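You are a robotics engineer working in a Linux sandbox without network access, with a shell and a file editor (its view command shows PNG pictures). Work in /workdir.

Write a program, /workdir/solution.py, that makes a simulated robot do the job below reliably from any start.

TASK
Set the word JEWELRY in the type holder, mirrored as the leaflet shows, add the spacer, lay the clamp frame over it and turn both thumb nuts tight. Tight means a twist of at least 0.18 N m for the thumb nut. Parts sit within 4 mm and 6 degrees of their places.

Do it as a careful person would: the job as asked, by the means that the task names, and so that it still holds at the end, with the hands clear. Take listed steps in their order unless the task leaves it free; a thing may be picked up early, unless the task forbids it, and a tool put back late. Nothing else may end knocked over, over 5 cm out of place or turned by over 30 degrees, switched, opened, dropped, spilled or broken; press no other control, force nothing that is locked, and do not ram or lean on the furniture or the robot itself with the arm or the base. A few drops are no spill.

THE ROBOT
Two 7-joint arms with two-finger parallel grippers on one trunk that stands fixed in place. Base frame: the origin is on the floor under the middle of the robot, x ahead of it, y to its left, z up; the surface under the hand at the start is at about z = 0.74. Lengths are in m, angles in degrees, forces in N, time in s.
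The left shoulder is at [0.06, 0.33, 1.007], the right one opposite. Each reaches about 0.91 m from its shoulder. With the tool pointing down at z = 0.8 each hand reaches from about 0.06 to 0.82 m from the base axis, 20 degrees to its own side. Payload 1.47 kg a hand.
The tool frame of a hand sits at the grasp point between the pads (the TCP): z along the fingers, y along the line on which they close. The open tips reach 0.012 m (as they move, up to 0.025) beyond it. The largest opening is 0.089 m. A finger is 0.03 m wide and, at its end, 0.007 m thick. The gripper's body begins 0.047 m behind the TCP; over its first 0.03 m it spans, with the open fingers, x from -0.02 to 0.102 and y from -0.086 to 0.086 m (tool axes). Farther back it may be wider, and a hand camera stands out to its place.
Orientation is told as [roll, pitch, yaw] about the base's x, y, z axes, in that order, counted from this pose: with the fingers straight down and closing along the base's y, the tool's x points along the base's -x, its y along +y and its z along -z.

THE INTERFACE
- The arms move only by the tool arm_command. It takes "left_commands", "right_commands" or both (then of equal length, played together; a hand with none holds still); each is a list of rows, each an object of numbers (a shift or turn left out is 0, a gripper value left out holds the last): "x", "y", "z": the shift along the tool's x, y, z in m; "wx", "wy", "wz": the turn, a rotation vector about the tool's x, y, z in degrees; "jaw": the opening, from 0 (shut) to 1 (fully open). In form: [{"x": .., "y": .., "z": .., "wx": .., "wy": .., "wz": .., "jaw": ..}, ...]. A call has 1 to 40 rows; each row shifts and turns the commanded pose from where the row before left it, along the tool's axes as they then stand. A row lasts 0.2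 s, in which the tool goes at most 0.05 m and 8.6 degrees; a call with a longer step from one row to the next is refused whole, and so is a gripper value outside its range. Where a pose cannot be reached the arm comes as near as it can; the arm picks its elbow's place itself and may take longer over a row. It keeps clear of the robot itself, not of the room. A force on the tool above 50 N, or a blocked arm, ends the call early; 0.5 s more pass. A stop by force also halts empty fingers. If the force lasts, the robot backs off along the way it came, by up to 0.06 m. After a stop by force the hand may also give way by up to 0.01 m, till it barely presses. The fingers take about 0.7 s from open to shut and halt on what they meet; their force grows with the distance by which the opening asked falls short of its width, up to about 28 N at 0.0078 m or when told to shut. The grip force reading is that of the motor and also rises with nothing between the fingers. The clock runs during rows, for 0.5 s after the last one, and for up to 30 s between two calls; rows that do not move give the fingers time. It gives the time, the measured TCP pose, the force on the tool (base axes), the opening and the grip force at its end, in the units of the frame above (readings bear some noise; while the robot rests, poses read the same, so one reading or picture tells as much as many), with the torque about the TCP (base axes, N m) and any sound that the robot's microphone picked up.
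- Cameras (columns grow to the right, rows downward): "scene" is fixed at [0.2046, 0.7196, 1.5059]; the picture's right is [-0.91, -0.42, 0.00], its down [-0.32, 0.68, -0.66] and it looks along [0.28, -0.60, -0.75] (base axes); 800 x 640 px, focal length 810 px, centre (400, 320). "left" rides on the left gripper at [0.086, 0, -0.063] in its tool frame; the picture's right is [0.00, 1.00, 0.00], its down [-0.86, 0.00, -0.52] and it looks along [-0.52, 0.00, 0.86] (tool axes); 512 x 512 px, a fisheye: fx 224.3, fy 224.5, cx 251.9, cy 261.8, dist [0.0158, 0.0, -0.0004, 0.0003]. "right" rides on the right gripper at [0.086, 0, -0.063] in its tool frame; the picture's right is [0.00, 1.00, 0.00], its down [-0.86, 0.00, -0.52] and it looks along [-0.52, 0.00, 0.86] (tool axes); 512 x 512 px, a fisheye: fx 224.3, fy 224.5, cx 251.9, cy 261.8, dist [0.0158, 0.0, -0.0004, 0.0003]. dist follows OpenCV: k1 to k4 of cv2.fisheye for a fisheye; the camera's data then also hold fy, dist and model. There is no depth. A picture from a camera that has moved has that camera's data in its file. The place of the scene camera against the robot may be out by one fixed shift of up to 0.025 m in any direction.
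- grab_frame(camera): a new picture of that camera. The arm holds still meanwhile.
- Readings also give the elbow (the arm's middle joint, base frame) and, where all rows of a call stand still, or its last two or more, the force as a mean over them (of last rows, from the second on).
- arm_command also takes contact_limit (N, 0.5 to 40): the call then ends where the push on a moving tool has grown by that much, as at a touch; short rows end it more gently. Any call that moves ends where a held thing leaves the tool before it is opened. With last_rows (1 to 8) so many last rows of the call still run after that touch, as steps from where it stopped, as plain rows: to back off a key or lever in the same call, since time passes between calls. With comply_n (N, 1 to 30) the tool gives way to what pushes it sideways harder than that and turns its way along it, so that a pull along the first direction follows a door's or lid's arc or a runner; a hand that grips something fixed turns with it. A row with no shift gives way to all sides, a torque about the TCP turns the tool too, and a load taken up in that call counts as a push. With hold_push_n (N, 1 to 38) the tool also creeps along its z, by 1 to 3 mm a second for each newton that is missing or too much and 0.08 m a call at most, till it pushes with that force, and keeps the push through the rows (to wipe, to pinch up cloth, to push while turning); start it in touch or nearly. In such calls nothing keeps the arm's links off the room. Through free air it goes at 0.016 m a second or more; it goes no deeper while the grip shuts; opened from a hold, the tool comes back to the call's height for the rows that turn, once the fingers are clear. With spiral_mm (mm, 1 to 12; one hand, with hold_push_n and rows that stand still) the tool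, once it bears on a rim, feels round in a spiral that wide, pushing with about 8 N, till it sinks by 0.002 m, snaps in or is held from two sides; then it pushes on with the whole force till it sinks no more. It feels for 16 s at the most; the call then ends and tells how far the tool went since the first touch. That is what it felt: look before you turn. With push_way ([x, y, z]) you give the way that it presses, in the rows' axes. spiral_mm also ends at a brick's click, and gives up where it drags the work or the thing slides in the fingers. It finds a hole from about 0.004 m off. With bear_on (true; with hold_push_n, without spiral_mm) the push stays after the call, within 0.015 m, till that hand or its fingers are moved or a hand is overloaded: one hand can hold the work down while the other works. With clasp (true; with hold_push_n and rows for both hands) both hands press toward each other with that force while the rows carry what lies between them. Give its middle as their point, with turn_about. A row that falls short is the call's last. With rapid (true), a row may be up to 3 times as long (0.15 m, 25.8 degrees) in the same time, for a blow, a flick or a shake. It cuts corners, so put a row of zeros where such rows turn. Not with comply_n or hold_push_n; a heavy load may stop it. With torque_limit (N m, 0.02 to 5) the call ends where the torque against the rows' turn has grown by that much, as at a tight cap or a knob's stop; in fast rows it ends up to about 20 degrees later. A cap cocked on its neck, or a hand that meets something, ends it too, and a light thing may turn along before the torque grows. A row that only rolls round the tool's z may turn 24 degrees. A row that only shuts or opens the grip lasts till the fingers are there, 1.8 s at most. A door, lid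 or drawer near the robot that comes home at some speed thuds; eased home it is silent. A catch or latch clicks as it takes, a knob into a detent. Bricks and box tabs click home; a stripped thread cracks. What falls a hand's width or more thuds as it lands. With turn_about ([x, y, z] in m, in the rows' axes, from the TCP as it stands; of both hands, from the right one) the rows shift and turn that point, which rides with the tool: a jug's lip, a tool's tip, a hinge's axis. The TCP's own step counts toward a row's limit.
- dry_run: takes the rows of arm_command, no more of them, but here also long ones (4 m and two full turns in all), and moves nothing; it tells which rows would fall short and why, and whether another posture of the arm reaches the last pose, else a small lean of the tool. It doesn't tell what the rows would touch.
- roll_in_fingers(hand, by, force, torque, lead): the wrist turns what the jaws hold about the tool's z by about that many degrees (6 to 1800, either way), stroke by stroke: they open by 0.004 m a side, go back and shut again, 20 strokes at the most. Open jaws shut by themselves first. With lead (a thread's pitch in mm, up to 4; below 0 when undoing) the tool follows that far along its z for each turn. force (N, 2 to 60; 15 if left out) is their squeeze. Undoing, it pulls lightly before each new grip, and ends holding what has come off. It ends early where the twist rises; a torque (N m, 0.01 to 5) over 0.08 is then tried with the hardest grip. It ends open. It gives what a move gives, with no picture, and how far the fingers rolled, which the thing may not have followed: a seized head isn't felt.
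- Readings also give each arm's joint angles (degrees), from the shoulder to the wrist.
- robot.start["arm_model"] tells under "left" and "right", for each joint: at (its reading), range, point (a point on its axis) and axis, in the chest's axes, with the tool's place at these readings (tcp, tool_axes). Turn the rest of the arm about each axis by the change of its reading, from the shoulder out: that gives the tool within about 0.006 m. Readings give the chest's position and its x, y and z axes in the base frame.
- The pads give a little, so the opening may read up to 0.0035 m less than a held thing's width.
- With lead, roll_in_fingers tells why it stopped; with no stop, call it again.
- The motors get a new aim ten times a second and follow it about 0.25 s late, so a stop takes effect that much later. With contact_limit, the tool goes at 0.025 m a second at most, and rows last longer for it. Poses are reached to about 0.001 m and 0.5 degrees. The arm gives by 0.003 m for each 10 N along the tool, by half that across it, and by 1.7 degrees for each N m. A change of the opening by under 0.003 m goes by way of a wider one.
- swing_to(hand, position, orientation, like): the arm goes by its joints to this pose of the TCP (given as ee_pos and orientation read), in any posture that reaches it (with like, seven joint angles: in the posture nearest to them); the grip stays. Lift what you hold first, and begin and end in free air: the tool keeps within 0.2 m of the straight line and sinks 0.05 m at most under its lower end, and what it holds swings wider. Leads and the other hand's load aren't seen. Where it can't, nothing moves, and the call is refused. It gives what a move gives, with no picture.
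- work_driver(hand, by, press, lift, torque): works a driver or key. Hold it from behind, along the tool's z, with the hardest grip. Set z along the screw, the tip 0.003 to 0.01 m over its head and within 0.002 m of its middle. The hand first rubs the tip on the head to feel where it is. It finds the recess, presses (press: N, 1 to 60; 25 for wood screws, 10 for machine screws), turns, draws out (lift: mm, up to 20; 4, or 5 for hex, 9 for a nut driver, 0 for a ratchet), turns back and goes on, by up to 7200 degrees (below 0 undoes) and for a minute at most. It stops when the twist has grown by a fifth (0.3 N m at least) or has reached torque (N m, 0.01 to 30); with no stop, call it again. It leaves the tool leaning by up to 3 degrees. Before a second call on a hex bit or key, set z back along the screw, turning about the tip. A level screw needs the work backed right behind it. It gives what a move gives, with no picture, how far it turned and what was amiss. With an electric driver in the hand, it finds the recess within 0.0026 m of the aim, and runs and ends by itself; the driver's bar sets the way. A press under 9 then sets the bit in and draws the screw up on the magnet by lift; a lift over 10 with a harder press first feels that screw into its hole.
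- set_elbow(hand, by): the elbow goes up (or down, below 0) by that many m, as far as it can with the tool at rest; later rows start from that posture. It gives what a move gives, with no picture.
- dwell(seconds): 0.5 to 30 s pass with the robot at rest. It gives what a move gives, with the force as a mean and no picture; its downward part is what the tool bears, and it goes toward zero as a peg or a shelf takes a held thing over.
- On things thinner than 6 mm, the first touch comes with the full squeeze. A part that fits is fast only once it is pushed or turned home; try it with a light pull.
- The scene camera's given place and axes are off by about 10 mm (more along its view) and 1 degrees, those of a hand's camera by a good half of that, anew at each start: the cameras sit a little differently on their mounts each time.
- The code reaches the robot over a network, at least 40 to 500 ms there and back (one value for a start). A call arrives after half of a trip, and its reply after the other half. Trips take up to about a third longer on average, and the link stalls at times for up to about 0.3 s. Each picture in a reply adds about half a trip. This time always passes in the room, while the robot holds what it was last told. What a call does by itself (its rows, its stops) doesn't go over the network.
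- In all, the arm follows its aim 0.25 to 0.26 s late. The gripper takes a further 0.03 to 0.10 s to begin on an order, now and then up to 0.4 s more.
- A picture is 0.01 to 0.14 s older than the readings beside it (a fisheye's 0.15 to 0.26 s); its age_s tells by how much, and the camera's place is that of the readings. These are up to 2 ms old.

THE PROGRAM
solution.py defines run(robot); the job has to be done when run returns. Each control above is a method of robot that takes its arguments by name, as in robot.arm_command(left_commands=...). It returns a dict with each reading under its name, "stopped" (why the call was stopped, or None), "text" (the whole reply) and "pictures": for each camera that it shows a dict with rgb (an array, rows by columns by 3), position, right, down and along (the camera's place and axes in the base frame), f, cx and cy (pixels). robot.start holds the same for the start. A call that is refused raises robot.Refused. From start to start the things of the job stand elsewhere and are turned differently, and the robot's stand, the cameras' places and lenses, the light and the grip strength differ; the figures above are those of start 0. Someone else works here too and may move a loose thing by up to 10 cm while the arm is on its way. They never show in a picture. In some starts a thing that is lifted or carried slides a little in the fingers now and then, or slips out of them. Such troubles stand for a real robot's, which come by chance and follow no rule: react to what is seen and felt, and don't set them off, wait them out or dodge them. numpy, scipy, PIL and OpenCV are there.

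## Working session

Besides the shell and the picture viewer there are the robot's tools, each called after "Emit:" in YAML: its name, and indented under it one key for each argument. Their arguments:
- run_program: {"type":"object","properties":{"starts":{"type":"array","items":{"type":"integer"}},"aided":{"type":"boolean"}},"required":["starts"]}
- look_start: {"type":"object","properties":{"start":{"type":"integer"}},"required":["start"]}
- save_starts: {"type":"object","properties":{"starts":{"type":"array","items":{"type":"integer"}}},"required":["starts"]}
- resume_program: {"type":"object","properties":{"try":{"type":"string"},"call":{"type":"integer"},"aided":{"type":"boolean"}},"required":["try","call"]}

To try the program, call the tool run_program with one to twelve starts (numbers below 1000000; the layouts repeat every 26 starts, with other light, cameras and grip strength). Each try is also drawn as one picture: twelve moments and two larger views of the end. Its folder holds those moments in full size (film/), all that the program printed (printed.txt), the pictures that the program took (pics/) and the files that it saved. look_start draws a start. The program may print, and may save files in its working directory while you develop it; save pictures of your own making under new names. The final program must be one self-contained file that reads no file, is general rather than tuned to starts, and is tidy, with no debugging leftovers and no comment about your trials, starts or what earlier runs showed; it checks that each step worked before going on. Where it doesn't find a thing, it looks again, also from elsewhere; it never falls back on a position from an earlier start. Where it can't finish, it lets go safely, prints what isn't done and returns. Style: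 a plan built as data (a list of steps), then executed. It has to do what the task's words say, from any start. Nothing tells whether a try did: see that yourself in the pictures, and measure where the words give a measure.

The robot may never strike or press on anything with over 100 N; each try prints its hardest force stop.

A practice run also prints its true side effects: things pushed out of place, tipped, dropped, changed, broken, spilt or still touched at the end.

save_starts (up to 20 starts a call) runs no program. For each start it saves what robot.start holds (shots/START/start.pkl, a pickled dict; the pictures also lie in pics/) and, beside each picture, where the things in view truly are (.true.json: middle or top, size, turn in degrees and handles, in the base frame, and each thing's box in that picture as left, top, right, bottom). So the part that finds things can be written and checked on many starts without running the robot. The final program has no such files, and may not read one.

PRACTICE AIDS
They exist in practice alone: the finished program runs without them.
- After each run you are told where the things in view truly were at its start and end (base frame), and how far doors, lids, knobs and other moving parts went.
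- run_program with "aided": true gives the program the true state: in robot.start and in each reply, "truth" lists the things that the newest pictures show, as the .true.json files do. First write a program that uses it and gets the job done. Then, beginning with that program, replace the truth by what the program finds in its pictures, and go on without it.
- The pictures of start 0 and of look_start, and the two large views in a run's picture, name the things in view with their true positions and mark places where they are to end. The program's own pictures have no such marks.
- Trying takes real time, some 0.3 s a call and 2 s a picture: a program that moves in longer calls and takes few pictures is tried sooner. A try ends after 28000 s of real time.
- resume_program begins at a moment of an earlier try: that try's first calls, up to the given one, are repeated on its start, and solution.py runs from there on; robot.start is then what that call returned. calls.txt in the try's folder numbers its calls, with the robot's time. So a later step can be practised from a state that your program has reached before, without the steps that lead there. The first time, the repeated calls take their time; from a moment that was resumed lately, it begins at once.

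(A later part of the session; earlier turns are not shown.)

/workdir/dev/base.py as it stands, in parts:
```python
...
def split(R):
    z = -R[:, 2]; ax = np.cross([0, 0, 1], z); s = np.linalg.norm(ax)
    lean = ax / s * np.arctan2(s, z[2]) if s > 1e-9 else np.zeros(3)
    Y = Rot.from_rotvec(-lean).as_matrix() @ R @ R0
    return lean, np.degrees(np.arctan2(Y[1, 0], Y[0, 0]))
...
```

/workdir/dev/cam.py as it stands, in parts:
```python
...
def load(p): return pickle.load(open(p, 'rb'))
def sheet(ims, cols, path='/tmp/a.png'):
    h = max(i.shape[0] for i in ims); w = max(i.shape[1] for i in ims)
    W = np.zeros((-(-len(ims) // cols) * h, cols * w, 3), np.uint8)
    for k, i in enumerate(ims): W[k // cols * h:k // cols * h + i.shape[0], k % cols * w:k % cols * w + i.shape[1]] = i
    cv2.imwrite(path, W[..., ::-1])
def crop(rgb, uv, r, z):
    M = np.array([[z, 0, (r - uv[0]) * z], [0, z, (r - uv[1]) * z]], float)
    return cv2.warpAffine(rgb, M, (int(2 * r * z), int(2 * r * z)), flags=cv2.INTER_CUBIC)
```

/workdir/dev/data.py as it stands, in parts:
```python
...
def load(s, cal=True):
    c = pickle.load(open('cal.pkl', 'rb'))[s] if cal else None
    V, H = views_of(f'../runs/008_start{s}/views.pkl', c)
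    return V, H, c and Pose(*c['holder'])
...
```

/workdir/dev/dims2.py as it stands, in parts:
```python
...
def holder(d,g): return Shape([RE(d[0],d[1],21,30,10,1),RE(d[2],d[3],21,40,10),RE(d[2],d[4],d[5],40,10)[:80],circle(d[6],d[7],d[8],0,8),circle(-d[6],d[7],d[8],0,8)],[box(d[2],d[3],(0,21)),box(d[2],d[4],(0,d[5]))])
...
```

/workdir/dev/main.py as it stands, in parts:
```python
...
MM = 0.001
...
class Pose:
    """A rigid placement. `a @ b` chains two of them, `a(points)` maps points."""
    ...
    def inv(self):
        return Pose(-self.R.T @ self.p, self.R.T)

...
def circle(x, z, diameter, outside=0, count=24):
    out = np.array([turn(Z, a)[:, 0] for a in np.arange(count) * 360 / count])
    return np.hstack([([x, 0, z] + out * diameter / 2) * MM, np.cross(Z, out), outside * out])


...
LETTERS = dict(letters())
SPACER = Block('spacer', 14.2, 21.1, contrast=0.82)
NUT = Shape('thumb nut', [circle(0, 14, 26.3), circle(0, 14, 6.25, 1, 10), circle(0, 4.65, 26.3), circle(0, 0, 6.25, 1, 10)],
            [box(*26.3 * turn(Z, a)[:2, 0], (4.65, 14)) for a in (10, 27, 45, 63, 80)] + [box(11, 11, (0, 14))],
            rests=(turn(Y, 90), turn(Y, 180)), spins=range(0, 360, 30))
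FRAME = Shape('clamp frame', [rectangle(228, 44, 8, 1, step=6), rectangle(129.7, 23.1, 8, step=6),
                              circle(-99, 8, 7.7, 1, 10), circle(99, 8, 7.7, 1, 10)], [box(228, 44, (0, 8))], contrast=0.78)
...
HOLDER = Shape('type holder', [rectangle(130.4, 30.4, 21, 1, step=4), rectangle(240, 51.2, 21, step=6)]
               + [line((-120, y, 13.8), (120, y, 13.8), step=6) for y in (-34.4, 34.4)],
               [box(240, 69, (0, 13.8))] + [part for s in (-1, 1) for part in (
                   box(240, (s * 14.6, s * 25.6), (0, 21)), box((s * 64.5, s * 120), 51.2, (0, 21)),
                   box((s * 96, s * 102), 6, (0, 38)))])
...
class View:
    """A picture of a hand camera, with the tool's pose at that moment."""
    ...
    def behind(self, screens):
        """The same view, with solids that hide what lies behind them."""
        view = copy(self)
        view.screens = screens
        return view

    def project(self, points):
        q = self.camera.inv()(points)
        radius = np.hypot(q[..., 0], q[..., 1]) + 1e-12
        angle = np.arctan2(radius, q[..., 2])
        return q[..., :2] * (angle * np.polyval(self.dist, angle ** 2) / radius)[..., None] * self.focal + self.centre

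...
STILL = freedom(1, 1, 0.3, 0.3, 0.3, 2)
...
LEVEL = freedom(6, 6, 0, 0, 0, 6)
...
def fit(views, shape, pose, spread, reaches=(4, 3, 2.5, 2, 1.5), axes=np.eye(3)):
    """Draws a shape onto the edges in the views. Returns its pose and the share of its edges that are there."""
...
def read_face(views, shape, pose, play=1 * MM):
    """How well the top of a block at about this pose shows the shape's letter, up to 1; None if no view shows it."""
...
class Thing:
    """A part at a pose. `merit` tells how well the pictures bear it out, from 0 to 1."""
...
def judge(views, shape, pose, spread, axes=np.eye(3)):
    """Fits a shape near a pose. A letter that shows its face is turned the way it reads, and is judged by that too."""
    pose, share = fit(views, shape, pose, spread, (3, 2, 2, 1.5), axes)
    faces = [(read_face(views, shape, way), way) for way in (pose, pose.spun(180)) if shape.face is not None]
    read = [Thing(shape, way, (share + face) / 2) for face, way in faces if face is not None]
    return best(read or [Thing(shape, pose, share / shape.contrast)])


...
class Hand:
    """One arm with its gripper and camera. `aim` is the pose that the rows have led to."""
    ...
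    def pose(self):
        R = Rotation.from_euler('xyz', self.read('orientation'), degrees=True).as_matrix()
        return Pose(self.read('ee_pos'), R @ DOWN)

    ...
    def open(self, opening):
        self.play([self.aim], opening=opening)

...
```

```bash
cd /workdir/runs; cut -c1-210 009_start0/log.txt
```

```text
   0.0 STEP set the letter J at place 1 call None
   0.0  swing left F[-0.1 -0.1 -0.8] J[  51  -34  -28  125  -15   86 -152]
   2.0  swing right F[-0.3 -0.2  0.3] J[  38   -7    4  110    0   77 -138]
   4.6  survey [0 0 0]
  65.4  swing right F[ 1.1 -1.3  0. ] J[ 57 -44 -61 130 -38  79 -76]
  83.8  holder [533.8 100.  740. ] -89.93 clamp frame 0.89 t0; thumb nut 0.83 t0; letter F 0.78 t0; letter Y 0.82 t0; letter E 0.73 t0; letter R 0.84 t0; letter P 0.84 t0; thumb nut 0.83 t0; letter E 0.88 t0; l
 109.9  inspect letter J -> letter J m0.79 at [714.7 272.  752.5] y-85 t0 | true off [ 0.3 -0.  -0.5] dy-1 t0 view 21
 109.9  pick left w20.9 gap5.0 grip [ 0.   0.  35.1] wind -80 -> -58 pitch 0 -> 0
 116.8   settled [ 0.2  0.4 -1.  -0.1 -0.   0.1]
 122.3   picked letter J m0.79 at [714.4 272.5 752.5] y-85 t0 width 20.6 hold err [1.  0.  0.6] F[-0.9 -0.7 -0.3] J[  4  48   2  76  -2  57 -79]
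 126.7   hold kept | true off [0.  0.3 0.2] dy0 t0 view 23
 131.1   settled [ 0.3 -0.4  0.1 -0.2  0.2 -0.1]
 134.1   felt True [55.2  0.7 14.1] r[0.1 0.1 0.4] F[-0.2 -0.3  0.1] J[ 23  30   9 108  -7  43 -54]
 137.9   felt True [58.2  0.6 15.3] r[-0.1  0.3  0.4] F[-1.1  0.3 -0.4] J[ 23  30   9 108  -7  43 -54]
 142.5  review True | true off [ 1.1  0.1 -0.5] dy-0 t0 view 24
 142.5 STEP set the letter E at place 2 call 68
 148.9  inspect letter E -> letter E m0.80 at [440.4 206.9 752.5] y-118 t0 | true off [-0.4  0.1 -0.5] dy0 t0 view 26
 148.9  pick left w20.9 gap5.0 grip [-9.6  0.  35.1] wind -101 -> -60 pitch 0 -> 0
 154.1   settled [-0.2  0.2  0.5  0.2  0.1  0.1]
 159.5   picked letter E m0.80 at [440.6 207.5 752.5] y-118 t0 width 20.7 hold err [-1.3  0.   1.8] F[ 0.9  0.5 -0.4] J[  2   6  14 143  -3  32 -99]
 162.9   hold kept | true off [ 0.  -0.5 -0.3] dy0 t1 view 28
 167.3   settled [-0.3  0.7  0.1 -0.1 -0.4  0.1]
 170.1   felt True [41.   0.1 14.2] r[ 0.4 -0.1  0.1] F[-0.1 -0.1 -0.4] J[ 16  28  14 112 -10  41 -54]
 174.6   felt True [44.2 -0.  14.7] r[0.2 0.3 0.1] F[-0.2  1.4 -0.5] J[ 16  28  14 111 -11  42 -53]
 179.6  review True | true off [ 0.1 -0.3 -0.5] dy-0 t0 view 29
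 179.6 STEP set the letter W at place 3 call 90
 185.2  inspect letter W -> letter W m0.81 at [360.3 416.4 752.5] y-140 t0 | true off [-0.3 -0.4  0.5] dy-1 t0 view 31
 185.2  pick left w20.9 gap5.0 grip [-5.4  0.  35.1] wind -156 -> -62 pitch 0 -> 0
 188.0  TROUBLE the letter W is no longer where it was call 96 at [365. 420. 798.] width 0.0308 F[-0.3 -0.5 -0.4] J[ -11   -9   -5  160   -2   29 -155]
 188.0 STEP set the letter W at place 3 call 96
 192.6  WIDE LOOK
 204.6  inspect letter W -> none  view 38
 210.5  inspect letter W -> letter W m0.79 at [285.  359.5 752.5] y-141 t0 | true off [-0.   0.5  0.5] dy0 t0 view 40
 210.5  pick left w20.9 gap5.0 grip [-5.4  0.  35.1] wind -149 -> -62 pitch 0 -> 0
 217.0   settled [ 0.1 -0.3  0.2 -0.   0.  -0.1]
 222.6   picked letter W m0.79 at [285.4 359.7 752.5] y-141 t0 width 21.1 hold err [0.1 0.  1.5] F[-0.3  0.2 -1.1] J[  -7  -28   -1  176   -1   32 -149]
 227.5   hold kept | true off [-0.5 -0.4  0.7] dy1 t0 view 42
 229.4   settled [-0.   0.2  0.2 -0.   0.   0.2]
 232.6   felt True [21.7  0.7 14. ] r[-0.  -0.   0.2] F[-0.1  0.7 -0.3] J[ 10  28  19 113 -13  42 -53]
 236.9   felt True [25.5  0.8 14.9] r[-0.  -0.   0.1] F[-0.5  1.4 -1.4] J[ 10  28  19 112 -13  42 -53]
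 242.0  review True | true off [ 1.2 -0.4 -0.5] dy-0 t0 view 43
 242.0 STEP set the letter E at place 4 call 130
 247.9  inspect letter E -> letter E m0.79 at [661.3 433.2 752.5] y92 t0 | true off [-0.3  0.8  0.5] dy1 t0 view 45
 247.9  pick left w20.9 gap5.0 grip [-9.6  0.  35.1] wind 82 -> -64 pitch 0 -> 0
 257.8   settled [ 0.5 -0.5  0.  -0.1 -0.   0.1]
 263.1   picked letter E m0.79 at [660.8 433.2 752.5] y93 t0 width 20.7 hold err [-0.8  0.   0.2] F[ 0.6  0.2 -0.4] J[  8  40 -21  92  18  51  73]
 266.0  TROUBLE stopped in row 11 (left hand): the held thing left the tool; the commanded pose is now the measured one call 141 at [622. 326. 835.] width 0.0002 F[ 0.3 -1.9  0.1] J[ 10  26 -11 105   6  49  33]
 266.0 STEP set the letter E at place 4 call 141
 275.0  WIDE LOOK
 285.3  inspect letter E -> none  view 52
 290.4  inspect letter E -> letter E m0.76 at [649.6 396.8 760.5] y71 t0 | true off [ 0.4  0.2 -0.5] dy0 t0 view 54
 290.4  pick left w20.9 gap5.0 grip [-9.6  0.  35.1] wind 65 -> -64 pitch 0 -> 0
 302.3   settled [ 0.5 -0.3  0.1 -0.3  0.1 -0. ]
 307.6   picked letter E m0.76 at [649.5 396.  760.5] y71 t0 width 20.6 hold err [0.4 0.  0.7] F[ 0.2  0.2 -1.5] J[ 10  35 -18  98  14  49  57]
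 311.5  TROUBLE stopped in row 16 (left hand): the held thing left the tool; the commanded pose is now the measured one call 166 at [578. 218. 836.] width 0.0 F[ 0.  -0.5 -0.5] J[ 12  21   0 113   0  47 -13]
 311.5 STEP set the letter E at place 4 call 166
 319.2  WIDE LOOK
 331.9  inspect letter E -> none  view 61
 337.1  inspect letter E -> letter E m0.75 at [610.5 277.2 760.5] y8 t0 | true off [-0.5 -0.2 -0.5] dy1 t0 view 63
 337.1  pick left w20.9 gap5.0 grip [-9.6  0.  35.1] wind 13 -> -64 pitch 0 -> 0
 345.4   settled [ 0.2 -0.1  0.8 -0.2 -0.   0.1]
 350.7   picked letter E m0.75 at [609.5 277.  760.5] y9 t0 width 20.9 hold err [-1.3  0.   1.2] F[-0.4 -0.3 -0.4] J[ 11  26  -5 110   4  43  12]
 355.3   hold CHANGED [  1.8   0.1   0.9  11.8  -0.  179.6] | true off [ 0.5 -0.7 -0.8] dy180 t1 view 65
 363.7   settled [ 0.  -0.1  0.3 -0.1 -0.   0. ]
 365.2   felt True [ 2.7  0.7 22.6] r[ 0.  -0.1  0. ] F[-0.2  0.  -0.4] J[ 37  24 -12 117  19  38 100]
 372.3     arm_command stopped in row 3 (left hand): it sank and bears again, or is held from two sides; the commanded pose is now the measured one ['the left tool went since the first touch: [-0.0029, -0.0006,
 372.3   pressed [ 3.4 -1.3 23.8] r[ 1.1  0.  -0. ] F[1.3 0.  0.5] J[ 37  23 -13 118  19  37 101]
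 372.3  TROUBLE the letter E does not go in call 195 at [532.  92. 802.] width 0.0209 F[1.3 0.  0.5] J[ 37  23 -13 118  19  37 101]
 381.4   felt True [  40.7 -111.7    1.7] r[-3.6  6.9 53. ] F[-0.4  0.5 -0.6] J[ 34  14   3 135  -2  31   1]
 384.1 STEP set the letter E at place 4 call 199
 392.1  inspect letter E -> letter E m0.77 at [420.2  59.7 752.5] y-37 t0 | true off [-0.2  0.3  0.5] dy-0 t0 view 67
 392.1  pick left w20.9 gap5.0 grip [-9.6  0.  35.1] wind 0 -> -64 pitch 0 -> 0
 401.2   settled [-0.   0.4  0.1 -0.   0.1 -0.2]
 406.7   picked letter E m0.77 at [419.6  60.1 752.5] y-37 t0 width 21.0 hold err [-0.9  0.   0.5] F[ 0.1 -0.4 -1.3] J[ 33  11   4 135  -1  34   0]
 410.1   hold kept | true off [ 0.3 -0.2 -0.3] dy-0 t0 view 69
 414.4   settled [-0.1  0.  -0.3 -0.2  0.1 -0.2]
 417.6   felt True [ 3.3 -0.7 13.9] r[-0.1 -0.2 -0.2] F[ 0.7 -0.8  0.6] J[ 20  25   6 116  -3  40 -62]
 421.9   felt True [ 6.1 -0.5 14.7] r[-0.1  0.1 -0.1] F[-0.4 -0.4 -1.4] J[ 20  25   6 115  -4  40 -62]
 426.6  review True | true off [ 0.2 -0.5 -0.5] dy-0 t0 view 70
 426.6 STEP set the letter L at place 5 call 222
 432.7  inspect letter L -> letter L m0.78 at [369.3 334.1 752.5] y9 t0 | true off [-0.3 -0.1 -0.5] dy-1 t0 view 72
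 432.7  pick left w20.9 gap5.0 grip [-10.2   0.   35.1] wind 8 -> -65 pitch 0 -> 0
 441.7   settled [-0.3 -0.1  1.  -0.2 -0.  -0.1]
 447.1   picked letter L m0.78 at [368.7 333.9 752.5] y8 t0 width 20.9 hold err [-0.4  0.   0. ] F[-0.1  0.4 -1.1] J[-24 -14  26 164  12  29  -1]
 451.7   hold CHANGED [ 0.1  0.3 11.2  0.  -1.6 -0. ] | true off [-0.2 -1.   0. ] dy-0 t1 view 74
 454.4   settled [ 0.4 -0.2  0.2 -0.  -0.1 -0.2]
 457.8   felt True [-10.4   0.4  14.1] r[ 0.1 -0.1 -0.2] F[-0.3 -0.2  0.7] J[-10  27  35 117 -21  42 -52]
 461.8   felt False [-8.4  0.3 14. ] r[ 0.   0.3 -0.1] F[ 0.5  3.3 -0.5] J[-10  27  35 117 -21  42 -52]
 466.2  review True | true off [ 1.2 -0.8 -0.5] dy-0 t0 view 75
 466.2 STEP set the letter R at place 6 call 244
 469.6  swing left F[ 0.  -0.1 -0.3] J[ -37  -19   16  134    5   64 -114]
 476.9  inspect letter R -> letter R m0.83 at [690.7 221.8 752.5] y70 t0 | true off [ 0.3  0.2 -0.5] dy1 t0 view 77
 476.9  pick left w20.9 gap5.0 grip [-8.6  0.  35.1] wind 80 -> -67 pitch 0 -> 0
 487.9   settled [-0.5  0.4 -0.3 -0.  -0.1 -0. ]
 493.2   picked letter R m0.83 at [690.4 221.3 752.5] y70 t0 width 21.0 hold err [-0.1  0.   0.4] F[0.7 0.5 0. ] J[ 35  49 -34  82  30  58  65]
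 496.0  TROUBLE stopped in row 10 (left hand): the held thing left the tool; the commanded pose is now the measured one call 258 at [638. 189. 836.] width 0.0002 F[ 0.2  0.6 -0.4] J[ 37  35 -28  95  19  55  22]
 496.0 STEP set the letter R at place 6 call 258
 505.0  WIDE LOOK
 517.6  inspect letter R -> none  view 84
 522.3  inspect letter R -> letter R m0.79 at [676.8 214.  752.5] y54 t0 | true off [ 0.2  0.  -0.5] dy0 t0 view 86
 522.3  pick left w20.9 gap5.0 grip [-8.6  0.  35.1] wind 65 -> -67 pitch 0 -> 0
 531.8   settled [ 0.   0.3 -0.1 -0.1 -0.1  0.3]
 537.1   picked letter R m0.79 at [676.5 213.4 752.5] y54 t0 width 20.5 hold err [1.8 0.  0.6] F[ 0.3  0.1 -0.3] J[ 36  46 -33  87  28  56  49]
 542.7   hold kept | true off [-0.1 -0.4  0.1] dy-0 t0 view 88
 547.0   settled [ 0.5  0.3  0.1 -0.1 -0.2 -0.5]
 550.4   felt True [-26.    0.6  13.8] r[ 0.2 -0.1 -0.4] F[-0.4  1.   0.8] J[ 30  23  -8 119   5  38 -72]
 554.3   felt True [-23.3   0.6  14.2] r[ 0.3 -0.  -0.4] F[ 0.6  0.4 -0.6] J[ 31  23  -8 118   5  38 -71]
 558.7  review True | true off [ 0.2 -0.1 -0.5] dy-0 t0 view 89
 558.7 STEP set the letter Y at place 7 call 292
 565.3  inspect letter Y -> letter Y m0.80 at [719.6 151.3 752.5] y-161 t0 | true off [-0.6 -0.3 -0.5] dy-0 t0 view 91
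 565.3  pick left w20.9 gap5.0 grip [-8.1  0.  35.1] wind -146 -> -68 pitch 0 -> 0
 572.0   settled [ 0.9 -0.2 -0.6  0.1  0.1 -0. ]
 577.4   picked letter Y m0.80 at [720.  151.5 752.5] y-161 t0 width 20.8 hold err [ 0.4  0.  -0.2] F[0.1 0.9 0.1] J[  13   57    4   60   -3   64 -145]
 581.2   hold kept | true off [ 0.2 -0.7  0.2] dy0 t0 view 93
 583.0   settled [-0.4 -0.2 -0.1 -0.1 -0.   0.1]
 586.2   felt True [-42.2   0.5  14. ] r[-0.1 -0.1  0.1] F[-1.2  0.8  0.2] J[ 28  22  -8 120   5  38 -73]
 590.2   felt True [-39.9   0.6  14.4] r[ 0.  -0.1  0.1] F[ 0.6  1.2 -0.5] J[ 28  22  -8 120   5  38 -72]
 594.7  review True | true off [ 0.2 -0.4 -0.5] dy-0 t0 view 94
 594.7 STEP set the spacer at place 8 call 314
 601.4  inspect spacer -> spacer m0.81 at [448.1 146.4 750.6] y162 t0 | true off [-0.1  0.6 -0.6] dy-1 t0 view 96
 601.4  pick left w20.9 gap5.0 grip [ 9.9  0.  35.1] wind 7 -> -70 pitch 0 -> 0
 611.9   settled [ 0.1  0.2  0.  -0.   0.2 -0.1]
 617.0   picked spacer m0.81 at [447.9 146.5 750.6] y161 t0 width 21.1 hold err [0.1 0.  0.9] F[-0.4 -0.8  0.7] J[ 28   9  -2 139   1  33   6]
 620.7   hold kept | true off [-0.1 -0.3  0.2] dy-0 t0 view 98
 624.0   settled [ 0.2 -0.2 -0.3 -0.   0.   0.1]
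 626.9   felt True [-55.6  -1.   24.4] r[-0.1 -0.   0. ] F[-0.5  0.9  0. ] J[ 17  20   2 121  -1  39 -70]
 630.3   felt True [-57.    0.6  14.3] r[-0.1 -0.   0. ] F[ 0.2 -0.3  0.4] J[ 17  21   2 121  -1  38 -70]
 634.6  review True | true off [ 0.3  0.6 -0.6] dy180 t0 view 99
 634.6 STEP lay the clamp frame over the type call 336
 638.0  swing left F[0.2 0.6 0.2] J[  -3  -18  -16  133   -5   64 -106]
 645.0  inspect clamp frame -> clamp frame m0.85 at [ 613.2 -146.8  756.2] y-167 t0 | true off [-0.2 -0.2 -0.2] dy180 t0 view 101
 645.0  pick right w44.0 gap5.0 grip [ 0.   0.  21.4] wind 5 -> -47 pitch 0 -> 0
 654.2   settled [0.5 0.2 1.2 0.1 0.  0.2]
 659.9   picked clamp frame m0.85 at [ 613.2 -146.6  756.2] y-167 t0 width 44.0 hold err [2.4 0.  1.5] F[-0.4 -0.4 -1.2] J[ 33  35 -17 100  14  47  -4]
 664.3   hold kept | true off [ 0.3 -0.7  0.1] dy-180 t0 view 103
 668.2   settled [ 0.2 -0.2 -0.5 -0.2  0.3 -0.1]
 673.3   felt True [ 0.1 -0.7 22.5] r[-0.2 -0.1 -0.1] F[-0.3 -0.8  0.1] J[ 42  45   0  83   0  53 -48]
 677.8  review True | true off [-0.8 -1.   0.4] dy180 t0 view 104
 677.8 STEP tighten the right thumb nut call 359
 684.6  inspect thumb nut -> thumb nut m0.92 at [401.7 -39.2 747. ] y-0 t0 | true off [ 0.3  0.2 -0. ] dy-87 t0 view 106
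 684.6  pick right w26.5 gap5.0 grip [ 0.   0.  31.4] wind -139 -> 64 pitch 0 -> 0
 691.8   settled [ 0.1  0.4 -0.1 -0.   0.1  0. ]
 696.7   picked thumb nut m0.92 at [401.7 -39.  747. ] y-0 t0 width 26.8 hold err [0. 0. 1.] F[ 0.4  0.5 -0.2] J[  25   14   15  133   -6   34 -135]
 704.1   hold kept | true off [-0.3 -0.3  0.3] dy-87 t0 view 108
 708.1   settled [-0.7  0.7  0.   0.   0.1 -0.1]
 709.9   felt True [98.6 -0.7 36.2] r[ 0.1 -0.  59.9] F[ 0.5  0.  -0.5] J[ 47  32 -14 101  10  48  59]
 727.1     arm_command None ['the right tool went since the first touch: [-0.0032, -0.0008, -0.0013]']
 727.1   pressed [98.8 -2.6 34.7] r[-2.6  0.5 59.6] F[9.4 2.7 1.8] J[ 48  30 -14 105   9  43  60]
 789.8     roll_in_fingers None ['fingers rolled: 1020.0', 'strokes: 7']
 789.8   rolled False [100.2  -4.   31.9] r[ -1.4  -0.1 -60.8] w40.4 F[-0.4  0.8  0.5] J[ 59  34 -26 103  18  47 175]
 849.1     roll_in_fingers None ['fingers rolled: 900.0', 'strokes: 6']
 849.1   rolled False [99.9 -3.6 30.2] r[ -1.3   0.3 -60.8] w39.2 F[0.2 0.2 0. ] J[ 57  34 -24 102  16  47 176]
 892.1     roll_in_fingers the twist at the wrist rose to the torque asked for ['fingers rolled: 389.0', 'strokes: 5', 'stopped: the twist at the wrist rose to the torque asked for']
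 892.1   rolled True [99.9 -3.  29.8] r[  1.4  -0.2 -43.4] w39.5 F[ 0.3 -0.5  1.8] J[ 24  32  13 103 -12  46  -4]
 896.6  review True | true off [-3.9 -1.   0. ] dy2 t0 view 109
 896.6 STEP tighten the left thumb nut call 385
 906.8  inspect thumb nut -> thumb nut m0.85 at [638.8 113.8 747. ] y-0 t0 | true off [ 0.2  0.2 -0. ] dy-150 t0 view 111
 906.8  pick left w26.5 gap5.0 grip [ 0.   0.  31.4] wind -129 -> 15 pitch 0 -> 0
 912.9   settled [ 0.4 -0.5 -0.5 -0.1  0.  -0.1]
 917.7   picked thumb nut m0.85 at [639.  114.2 747. ] y0 t0 width 26.7 hold err [-0.5  0.  -0.2] F[ 0.1  0.  -1.3] J[  16   40    6   90   -5   50 -126]
 923.5   hold kept | true off [0.1 0.3 0.2] dy-150 t1 view 113
 925.0   settled [-0.2  0.3 -0.5 -0.   0.   0.3]
 927.0   felt True [-98.6  -0.1  36.1] r[ 0.1  0.1 60.3] F[ 0.1 -0.6  0.9] J[ 34  19 -19 123  10  40   9]
 932.6     arm_command stopped in row 3 (left hand): it sank and bears again, or is held from two sides; the commanded pose is now the measured one ['the left tool went since the first touch: [0.0003, -0.0001, 
 932.6   pressed [-98.7  -0.1  36. ] r[ 0.4 -0.4 60.8] F[ 0.9 -0.2 -0.6] J[ 34  19 -19 122   9  41  10]
 993.9     roll_in_fingers None ['fingers rolled: 1080.0', 'strokes: 7']
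 993.9   rolled False [-98.1   0.8  32.7] r[ 0.4  0.9 60. ] w40.9 F[ 0.1  1.  -0.1] J[ -11   21   27  122  -16   41 -153]
1074.9     roll_in_fingers it turns too hard, or the strokes slip, at about 0.24 N m ['fingers rolled: 996.0', 'strokes: 8', 'stopped: it turns too hard, or the strokes slip, at about 0.24 N m']
1074.9   rolled False [-99.1  -0.   31.5] r[  1.   -0.7 -75.8] w40.4 F[-0.6  0.2  0.2] J[ -11   21   28  122  -16   41 -108]
1086.5     roll_in_fingers the twist at the wrist rose to the torque asked for ['fingers rolled: 2.0', 'strokes: 2', 'stopped: the twist at the wrist rose to the torque asked for']
1086.5   rolled True [-99.2   0.2  31.5] r[  0.7  -0.7 -87.6] w39.4 F[-0.1  0.4  0.4] J[ -13   21   30  122  -17   41 -119]
1090.8  review True | true off [ 0.3  0.  -0. ] dy107 t0 view 114
1094.1 END cpu 41 views 115
```

View /workdir/runs/009_start0/film.png

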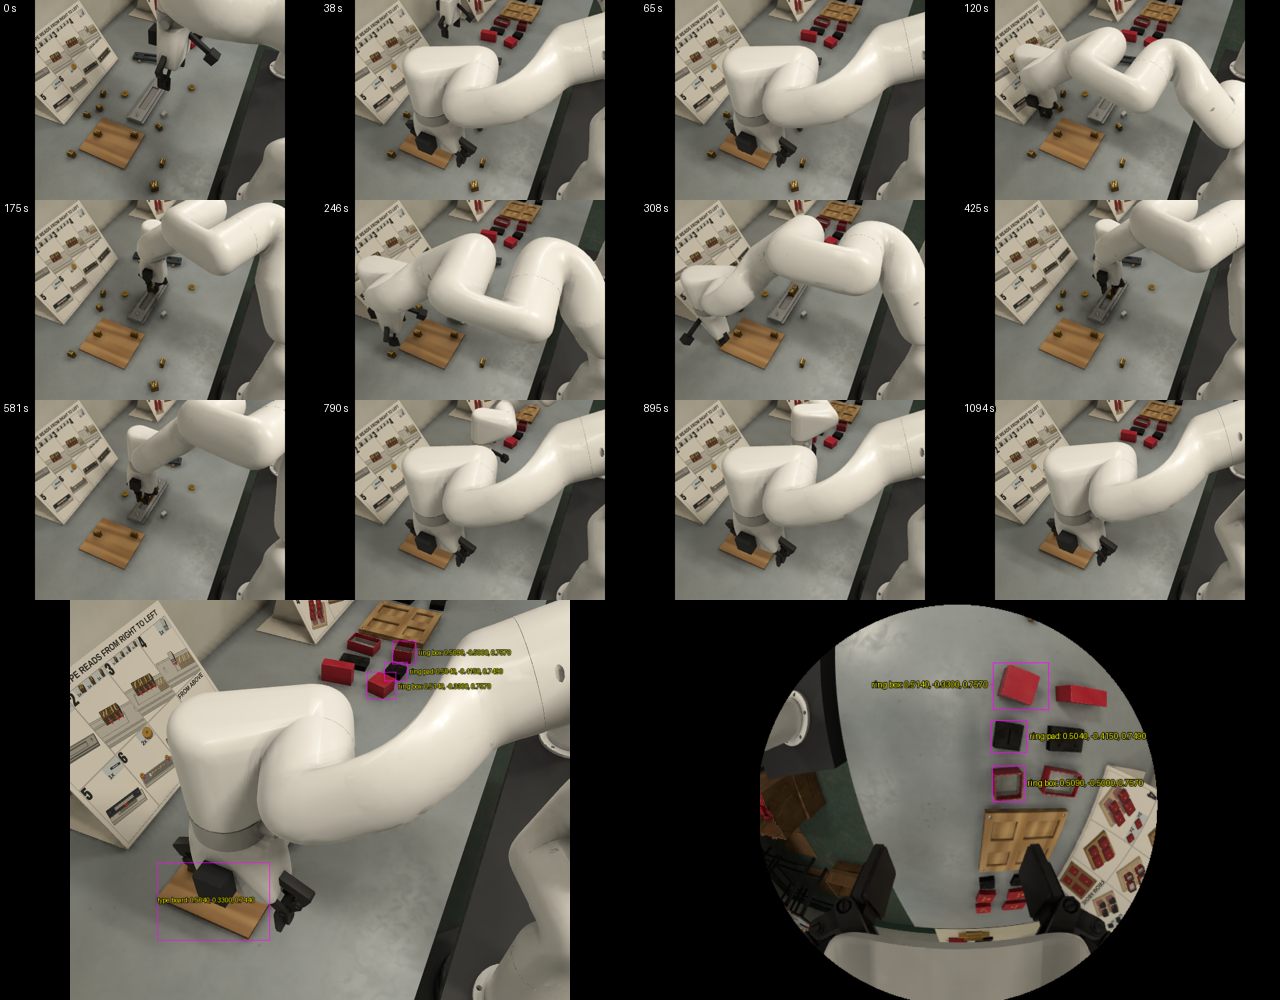

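```bash
cd /workdir/runs; grep -v "settled\|inspect\|STEP set\|hold kept\|picked\|swing" 009_start5/log.txt | cut -c1-200 | tail -62
```

```text
 208.4   felt True [44.6  0.7 14.3] r[-0.  -0.   0.2] F[ 0.4  1.  -0.4] J[ 21  46  19  82 -16  54 -46]
 213.7  review True | true off [ 1.1 -0.5 -0.5] dy-0 t0 view 29
 221.8  pick left w20.9 gap5.0 grip [-5.4  0.  35.1] wind -39 -> -56 pitch 0 -> 0
 244.2  TROUBLE stopped in row 7 (left hand): the held thing left the tool; the commanded pose is now the measured one call 100 at [498.  65. 836.] width 0.0 F[-0.8 -0.5  0.1] J[ 10  19  22 117  -9  4
 252.1  WIDE LOOK
 281.7  pick left w20.9 gap5.0 grip [-5.4  0.  35.1] wind -39 -> -56 pitch 0 -> 0
 301.1   hold CHANGED [ 0.7  0.2  2.4  0.   2.1 -0. ] | true off [ 0.5 -0.8 -1. ] dy-0 t2 view 42
 306.3   felt True [22.9  0.4 15.9] r[ 0.1 -0.1 -0.2] F[-0.2  0.9 -0.1] J[ 28  43   9  84  -9  54 -51]
 310.8   felt False [26.   0.3 16.4] r[ 0.1 -0.  -0.1] F[ 0.8  2.4 -0.8] J[ 28  44   9  83  -9  55 -50]
 316.1  review True | true off [ 0.2  0.4 -0.5] dy-0 t0 view 43
 324.2  pick left w20.9 gap5.0 grip [-9.6  0.  35.1] wind -11 -> 122 pitch 0 -> 0
 353.0   felt True [ 3.6  0.8 13.9] r[-0.   0.2  0.1] F[ 0.9 -0.9  1. ] J[ 50  43 -23  89  19  52 111]
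 357.7   felt True [ 7.4  0.5 13.8] r[-0.   0.3  0.1] F[ 0.4  0.5 -0.8] J[ 50  43 -23  89  19  52 111]
 363.5  review True | true off [ 0.2 -0.7 -0.5] dy-0 t0 view 48
 379.7  pick right w20.9 gap5.0 grip [-10.2   0.   35.1] wind 68 -> -56 pitch 0 -> 0
 408.1   felt True [-11.2   0.3  13.9] r[-0.1  0.1  0.3] F[-0.6 -0.5  0.8] J[ 29  43   6  85  -5  52 -54]
 412.5   felt False [-7.1 -0.2 13.8] r[-0.1  0.2  0.3] F[-0.5  1.7  0.1] J[ 29  42   6  86  -5  52 -54]
 417.9  review True | true off [-0.7 -0.  -0.5] dy-0 t0 view 53
 430.0  pick left w20.9 gap5.0 grip [-8.6  0.  35.1] wind -70 -> -60 pitch 0 -> 0
 435.1  TROUBLE the letter R is no longer where it was call 186 at [365. 204. 799.] width 0.031 F[ 0.7  0.  -0.2] J[  7  -7  16 157   4  30 -74]
 443.1  WIDE LOOK
 464.0  pick left w20.9 gap5.0 grip [-8.6  0.  35.1] wind -84 -> -60 pitch 0 -> 0
 490.2   felt True [-26.2   0.3  14.3] r[ 0.  -0.1  0.2] F[-1.7 -0.6  0.5] J[ 16  38  16  95 -13  49 -52]
 494.9   felt True [-22.7  -0.1  14.6] r[ 0.  -0.1  0.2] F[ 0.   1.3 -0.3] J[ 17  38  16  94 -13  49 -52]
 500.1  review True | true off [-0.7 -0.3 -0.5] dy-0 t0 view 67
 507.0  pick left w20.9 gap5.0 grip [-8.1  0.  35.1] wind -54 -> 118 pitch 0 -> 0
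 532.0   felt False [-43.5   0.7  13.9] r[ 0.1  0.1 -0. ] F[-1.7  0.6  1.6] J[ 37  36 -11  97   9  47 112]
 536.2   felt False [-38.7   0.4  14.3] r[ 0.1  0.2 -0. ] F[0.5 2.2 3.2] J[ 38  37 -11  96   9  48 113]
 542.0  review True | true off [ 0.4 -0.6 -0.5] dy-0 t0 view 72
 555.7  pick left w20.9 gap5.0 grip [ 9.9  0.  35.1] wind -127 -> -63 pitch 0 -> 0
 587.1   felt False [-55.6   0.1  23.9] r[-0.1 -0.2  0.4] F[1.6 2.7 0.2] J[ 24  34   4  99  -3  47 -60]
 590.4   felt True [-55.7   0.6  14. ] r[-0.1 -0.2  0.4] F[0.3 3.1 0.6] J[ 24  35   4  99  -3  46 -60]
 595.4  review True | true off [ 0.4 -0.6 -0.6] dy180 t0 view 77
 595.4 STEP lay the clamp frame over the type call 264
 606.6  pick right w44.0 gap5.0 grip [ 0.   0.  21.4] wind 38 -> -57 pitch 0 -> 0
 637.8   felt True [-0.1  0.8 24.4] r[ 0.   0.  -0.1] F[-0.1  0.4  0.7] J[ 35  41  -4  89   3  50 -60]
 643.0  review True | true off [ 0.3 -0.2  0.4] dy180 t0 view 82
 643.0 STEP tighten the right thumb nut call 285
 650.8  pick right w26.5 gap5.0 grip [ 0.   0.  31.4] wind 53 -> 53 pitch 0 -> 0
 674.3   felt True [98.8 -0.7 36.4] r[  0.4  -0.1 -89.9] F[-0.1  0.1 -0.6] J[ 48  34 -28 102  21  49  40]
 691.7     arm_command None ['the right tool went since the first touch: [-0.0025, -0.0004, -0.0009]']
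 691.7   pressed [99.1 -2.5 35.4] r[ 1.1 -0.2 89.1] F[-3.7  0.1  6.7] J[ 48  33 -27 104  20  47  41]
 752.6     roll_in_fingers None ['fingers rolled: 1030.0', 'strokes: 7']
 752.6   rolled False [99.3 -2.2 33. ] r[  0.9   0.3 -41. ] w39.7 F[ 0.3  0.3 -0.3] J[ 52  34 -32 104  24  48 170]
 812.7     roll_in_fingers None ['fingers rolled: 900.0', 'strokes: 6']
 812.7   rolled False [99.7 -2.2 30.1] r[  1.5   0.2 -41.6] w39.7 F[-1.2  0.4 -1.3] J[ 49  34 -28 104  20  46 173]
 856.0     roll_in_fingers the twist at the wrist rose to the torque asked for ['fingers rolled: 364.0', 'strokes: 5', 'stopped: the twist at the wrist rose to the torque asked for']
 856.0   rolled True [99.6 -2.  29. ] r[ -1.1  -0.6 -65.7] w39.7 F[-0.2  0.1 -0.6] J[ 22  30   2 105  -2  44  31]
 861.5  review True | true off [-2.  -0.2  0. ] dy134 t0 view 87
 861.5 STEP tighten the left thumb nut call 307
 870.8  pick right w26.5 gap5.0 grip [ 0.   0.  31.4] wind 58 -> 69 pitch 0 -> 0
 900.0   felt True [-98.7   0.3  37.2] r[ -0.1  -0.2 -59.9] F[-0.2 -0.5  0.7] J[ 29  53  18  67 -16  63  77]
 910.8     arm_command stopped in row 3 (right hand): it sank and bears again, or is held from two sides; the commanded pose is now the measured one ['the right tool went since the first touch: [-0.00
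 910.8   pressed [-98.5  -0.1  36.3] r[  0.1   0.6 -59.5] F[ 0.6 -0.2  1.2] J[ 29  54  17  65 -15  64  76]
 971.1     roll_in_fingers None ['fingers rolled: 990.0', 'strokes: 7']
 971.1   rolled False [-99.1   0.2  35. ] r[-1.1  0.2 30.3] w39.4 F[ 0.6 -0.1 -0.5] J[ 48  54 -14  64  14  65 152]
1051.9     roll_in_fingers it turns too hard, or the strokes slip, at about 0.21 N m ['fingers rolled: 1050.0', 'strokes: 8', 'stopped: it turns too hard, or the strokes slip, at about 0.21 N m']
1051.9   rolled False [-98.7  -0.3  32.5] r[-1.2  0.4 29. ] w40.4 F[-0.2 -0.4 -0.2] J[ 49  54 -17  64  16  65 152]
1075.0     roll_in_fingers the twist at the wrist rose to the torque asked for ['fingers rolled: 37.0', 'strokes: 2', 'stopped: the twist at the wrist rose to the torque asked for']
1075.0   rolled True [-98.8  -0.5  32.8] r[ 1.4 -0.7 47.6] w39.6 F[-1.3 -0.5  0.3] J[ 28  54  18  64 -15  65 -32]
1080.7  review True | true off [-0.5 -0.2 -0. ] dy62 t0 view 92
1085.5 END cpu 35 views 93
```

```bash
cd /workdir/dev; cat > rl.py <<'E'
import pickle, types, glob, sys, time
from main import *
from cam import sheet, crop
np.set_printoptions(precision=2, suppress=True, linewidth=200)
SHAPES = {s.name: s for s in [*LETTERS.values(), SPACER, NUT, FRAME]}
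class Run:
    def __init__(s, name):
        s.dir = f'/workdir/runs/{name}'; s.log = pickle.load(open(s.dir + '/views.pkl', 'rb'))
        s.pics = [p for p in sorted(glob.glob(s.dir + '/pics/*.png'), key=lambda p: int(p.split('/')[-1].split('_')[0])) if not p.split('/')[-1].startswith('000')]
        assert len(s.pics) == len(s.log), (len(s.pics), len(s.log))
    def view(s, k):
        l = s.log[k]; h = Hand(types.SimpleNamespace(start=l['last']), l['hand'])
        h.mount = Pose(*[m for m in s.log if m['hand'] == l['hand']][-1]['mount'])
        v = View(dict(l['pic'], rgb=cv2.imread(s.pics[k])[..., ::-1]), h); v.l = l; v.k = k; v.truth = l['truth']
        v.holder = l['holder'] and Pose(*l['holder'])
        v.seated = [Thing(SHAPES[n], Pose(*p), 1) for n, p in l['seated'] or []]
        v.loose = [Thing(SHAPES[n], Pose(*p), m) for n, p, m in l['loose'] or []]
        v.load = l['load'] and Thing(SHAPES[l['load'][0]], h.pose @ Pose(*l['load'][1]), 1)
        return v
    def tagged(s, tag): return [s.view(k) for k, l in enumerate(s.log) if tag in l['tag']]
def show(v, edges, at, r, z):
    uv = v.project(np.array(at, float)); im = crop(v.image.astype(np.uint8), uv, r, z)
    if edges is not None and len(edges):
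        for q in (v.project(edges[:, :3]) - uv + r) * z: cv2.circle(im, (int(round(q[0])), int(round(q[1]))), 0 if z < 2 else 1, (255, 0, 0), -1)
    cv2.putText(im, str(v.k), (3, 14), 0, 0.5, (255, 255, 0))
    return im
E
cat > v1.py <<'E'
from rl import *
r=Run('009_start0'); R=r.tagged('review'); P=r.tagged('check_hold')
sheet([show(v,None,v.holder.p+[0,0,0.03],170,1.15) for v in [R[1],R[6],R[7],R[8],R[9],R[10],P[1],P[5],P[8],P[9],P[10],P[11]]],4)
for name in ('009_start0','009_start5'):
  r=Run(name)
  for v in r.tagged('review')+r.tagged('check_hold'):
    w=v.behind([t.solid for t in v.seated+[v.load] if t])
    h,sh=fit([w],HOLDER,v.holder,LEVEL)
    out=''
    if 'review' in v.l['tag']:
        for t in v.seated:
            p=h@v.holder.inv()@t.pose
            if t.shape.face is not None:
                f=read_face([v],t.shape,p,2*MM); out+=' %s%s'%(t.shape.name[-1],'-' if f is None else '%.2f'%f)
            else:
                j=judge([v.behind([(h,HOLDER.boxes)]+[o.solid for o in v.seated if o is not t])],t.shape,p,STILL); out+=' %s%.2f%s'%(t.shape.name[0],j.merit,((j.pose.p-p.p)*1e3).round(1))
    print(v.k,v.l['tag'][1][:4],((h.p-v.holder.p)[:2]*1e3).round(1),'%.2f sh%.2f'%(h.yaw-v.holder.yaw,sh),out)
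E
python3 v1.py
```

```text
24 revi [-0.1  0.4] -0.02 sh0.90  J0.95
29 revi [0.  0.1] -0.04 sh0.90  J0.96 E0.94
43 revi [-0.1  0.1] -0.02 sh0.88  J0.95 E0.93 W0.92
70 revi [-0.   0.1] -0.03 sh0.90  J0.94 E0.94 W0.91 E0.94
75 revi [-0.   0.1] -0.04 sh0.90  J0.92 E0.93 W0.94 E0.92 L0.94
89 revi [-0.1 -0.2] -0.06 sh0.88  J0.92 E0.94 W0.94 E0.94 L0.95 R0.92
94 revi [-0.1 -0.1] 0.01 sh0.89  J0.91 E0.93 W0.94 E0.94 L0.94 R0.95 Y0.93
99 revi [-0.   0.3] -0.05 sh0.89  J0.89 E0.94 W0.93 E0.95 L0.94 R0.94 Y0.94 s0.98[ 0.3  0.1 -0.1]
104 revi [ 0.5 -0.4] 0.03 sh0.77  J0.95 E0.93 W0.93 E0.92 L0.92 R0.93 Y0.94 s1.09[-0.1  0.9  0. ] c1.02[-0.8  0.5  0.3]
109 revi [-1.5 -1.2] -0.90 sh0.82  J0.94 E0.93 W0.93 E0.94 L0.94 R0.96 Y0.86 s0.58[0.2 0.4 0. ] c0.76[-0.4 -0.3  0.3] t0.66[ 0.   0.2 -0. ]
114 revi [-1.6 -0.4] -0.80 sh0.81  J0.96 E0.94 W0.93 E0.94 L0.94 R0.94 Y0.94 s1.13[ 0.5 -0.1  0. ] c1.03[ 0.3 -0.8  0.1] t0.00[0. 0. 0.] t0.74[ 0.  -0.3 -0.1]
23 pres [-0.1  0.6] 0.03 sh0.78 
28 pres [-0.1  0.6] 0.00 sh0.85 
42 pres [-0.1  0.7] -0.04 sh0.87 
65 pres [0.  0.3] -0.02 sh0.85 
69 pres [-0.2  0.4] -0.01 sh0.87 
74 pres [-0.1  0.3] -0.01 sh0.88 
88 pres [-0.2  0.3] -0.05 sh0.87 
93 pres [-0.2  1.3] -0.02 sh0.85 
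98 pres [0.  0.2] 0.01 sh0.85 
103 pres [ 0.8 -0. ] -0.11 sh0.58 
108 pres [0.3 0.7] -0.17 sh0.99 
113 pres [-2.3 -1.6] -1.03 sh0.84 
24 revi [ 0.  -0.1] -0.04 sh0.90  J0.95
29 revi [ 0. -0.] -0.02 sh0.86  J0.94 E0.91
43 revi [0.2 0. ] -0.07 sh0.89  J0.94 E0.91 W0.91
48 revi [-0.1  0.2] -0.11 sh0.78  J0.80 E0.92 W0.91 E0.89
53 revi [ 0.2 -0.4] -0.09 sh0.80  J0.88 E0.95 W0.95 E0.94 L0.92
67 revi [ 0.1 -0.2] -0.04 sh0.90  J0.91 E0.90 W0.90 E0.89 L0.91 R0.91
72 revi [-0.2 -0.2] -0.14 sh0.78  J0.76 E0.90 W0.93 E0.91 L0.92 R0.92 Y0.94
77 revi [-0.2 -0.1] -0.02 sh0.88  J0.87 E0.91 W0.89 E0.91 L0.93 R0.94 Y0.89 s0.95[ 0.3 -1.  -0.1]
82 revi [ 0.4 -1. ] 0.05 sh0.77  J0.98 E0.95 W0.95 E0.91 L0.93 R0.90 Y0.94 s0.91[ 0.4 -0.1  0. ] c0.93[0.1 0.2 0. ]
87 revi [-1.3 -0.3] -0.70 sh0.88  J0.95 E0.94 W0.93 E0.94 L0.96 R0.96 Y0.74 s0.81[ 0.5 -0.6 -0.1] c0.83[0.6 0.9 0.7] t0.63[ 0.2 -0.  -0.1]
92 revi [-1.  -0.7] -0.57 sh0.71  J0.93 E0.91 W0.92 E0.95 L0.96 R0.95 Y0.94 s1.02[ 0.5 -0.7  0. ] c0.98[ 0.6  0.2 -0.1] t0.74[-0.1  1.3 -0.2] t0.68[-0.1  0.2 -0. ]
23 pres [-0.2  0.6] -0.02 sh0.82 
28 pres [-0.1  0.6] 0.02 sh0.86 
42 pres [-0.1  0.6] 0.00 sh0.85 
47 pres [-0.  -0.4] -0.12 sh0.74 
52 pres [ 0.3 -0.5] -0.27 sh0.79 
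66 pres [-0.   0.2] -0.02 sh0.86 
71 pres [-0.2 -0.4] -0.32 sh0.76 
76 pres [0.1 0.2] -0.02 sh0.88 
81 pres [1. 0.] -0.05 sh0.62 
86 pres [0.1 0.5] -0.16 sh0.97 
91 pres [-1.2 -1.2] -0.83 sh0.78 
```

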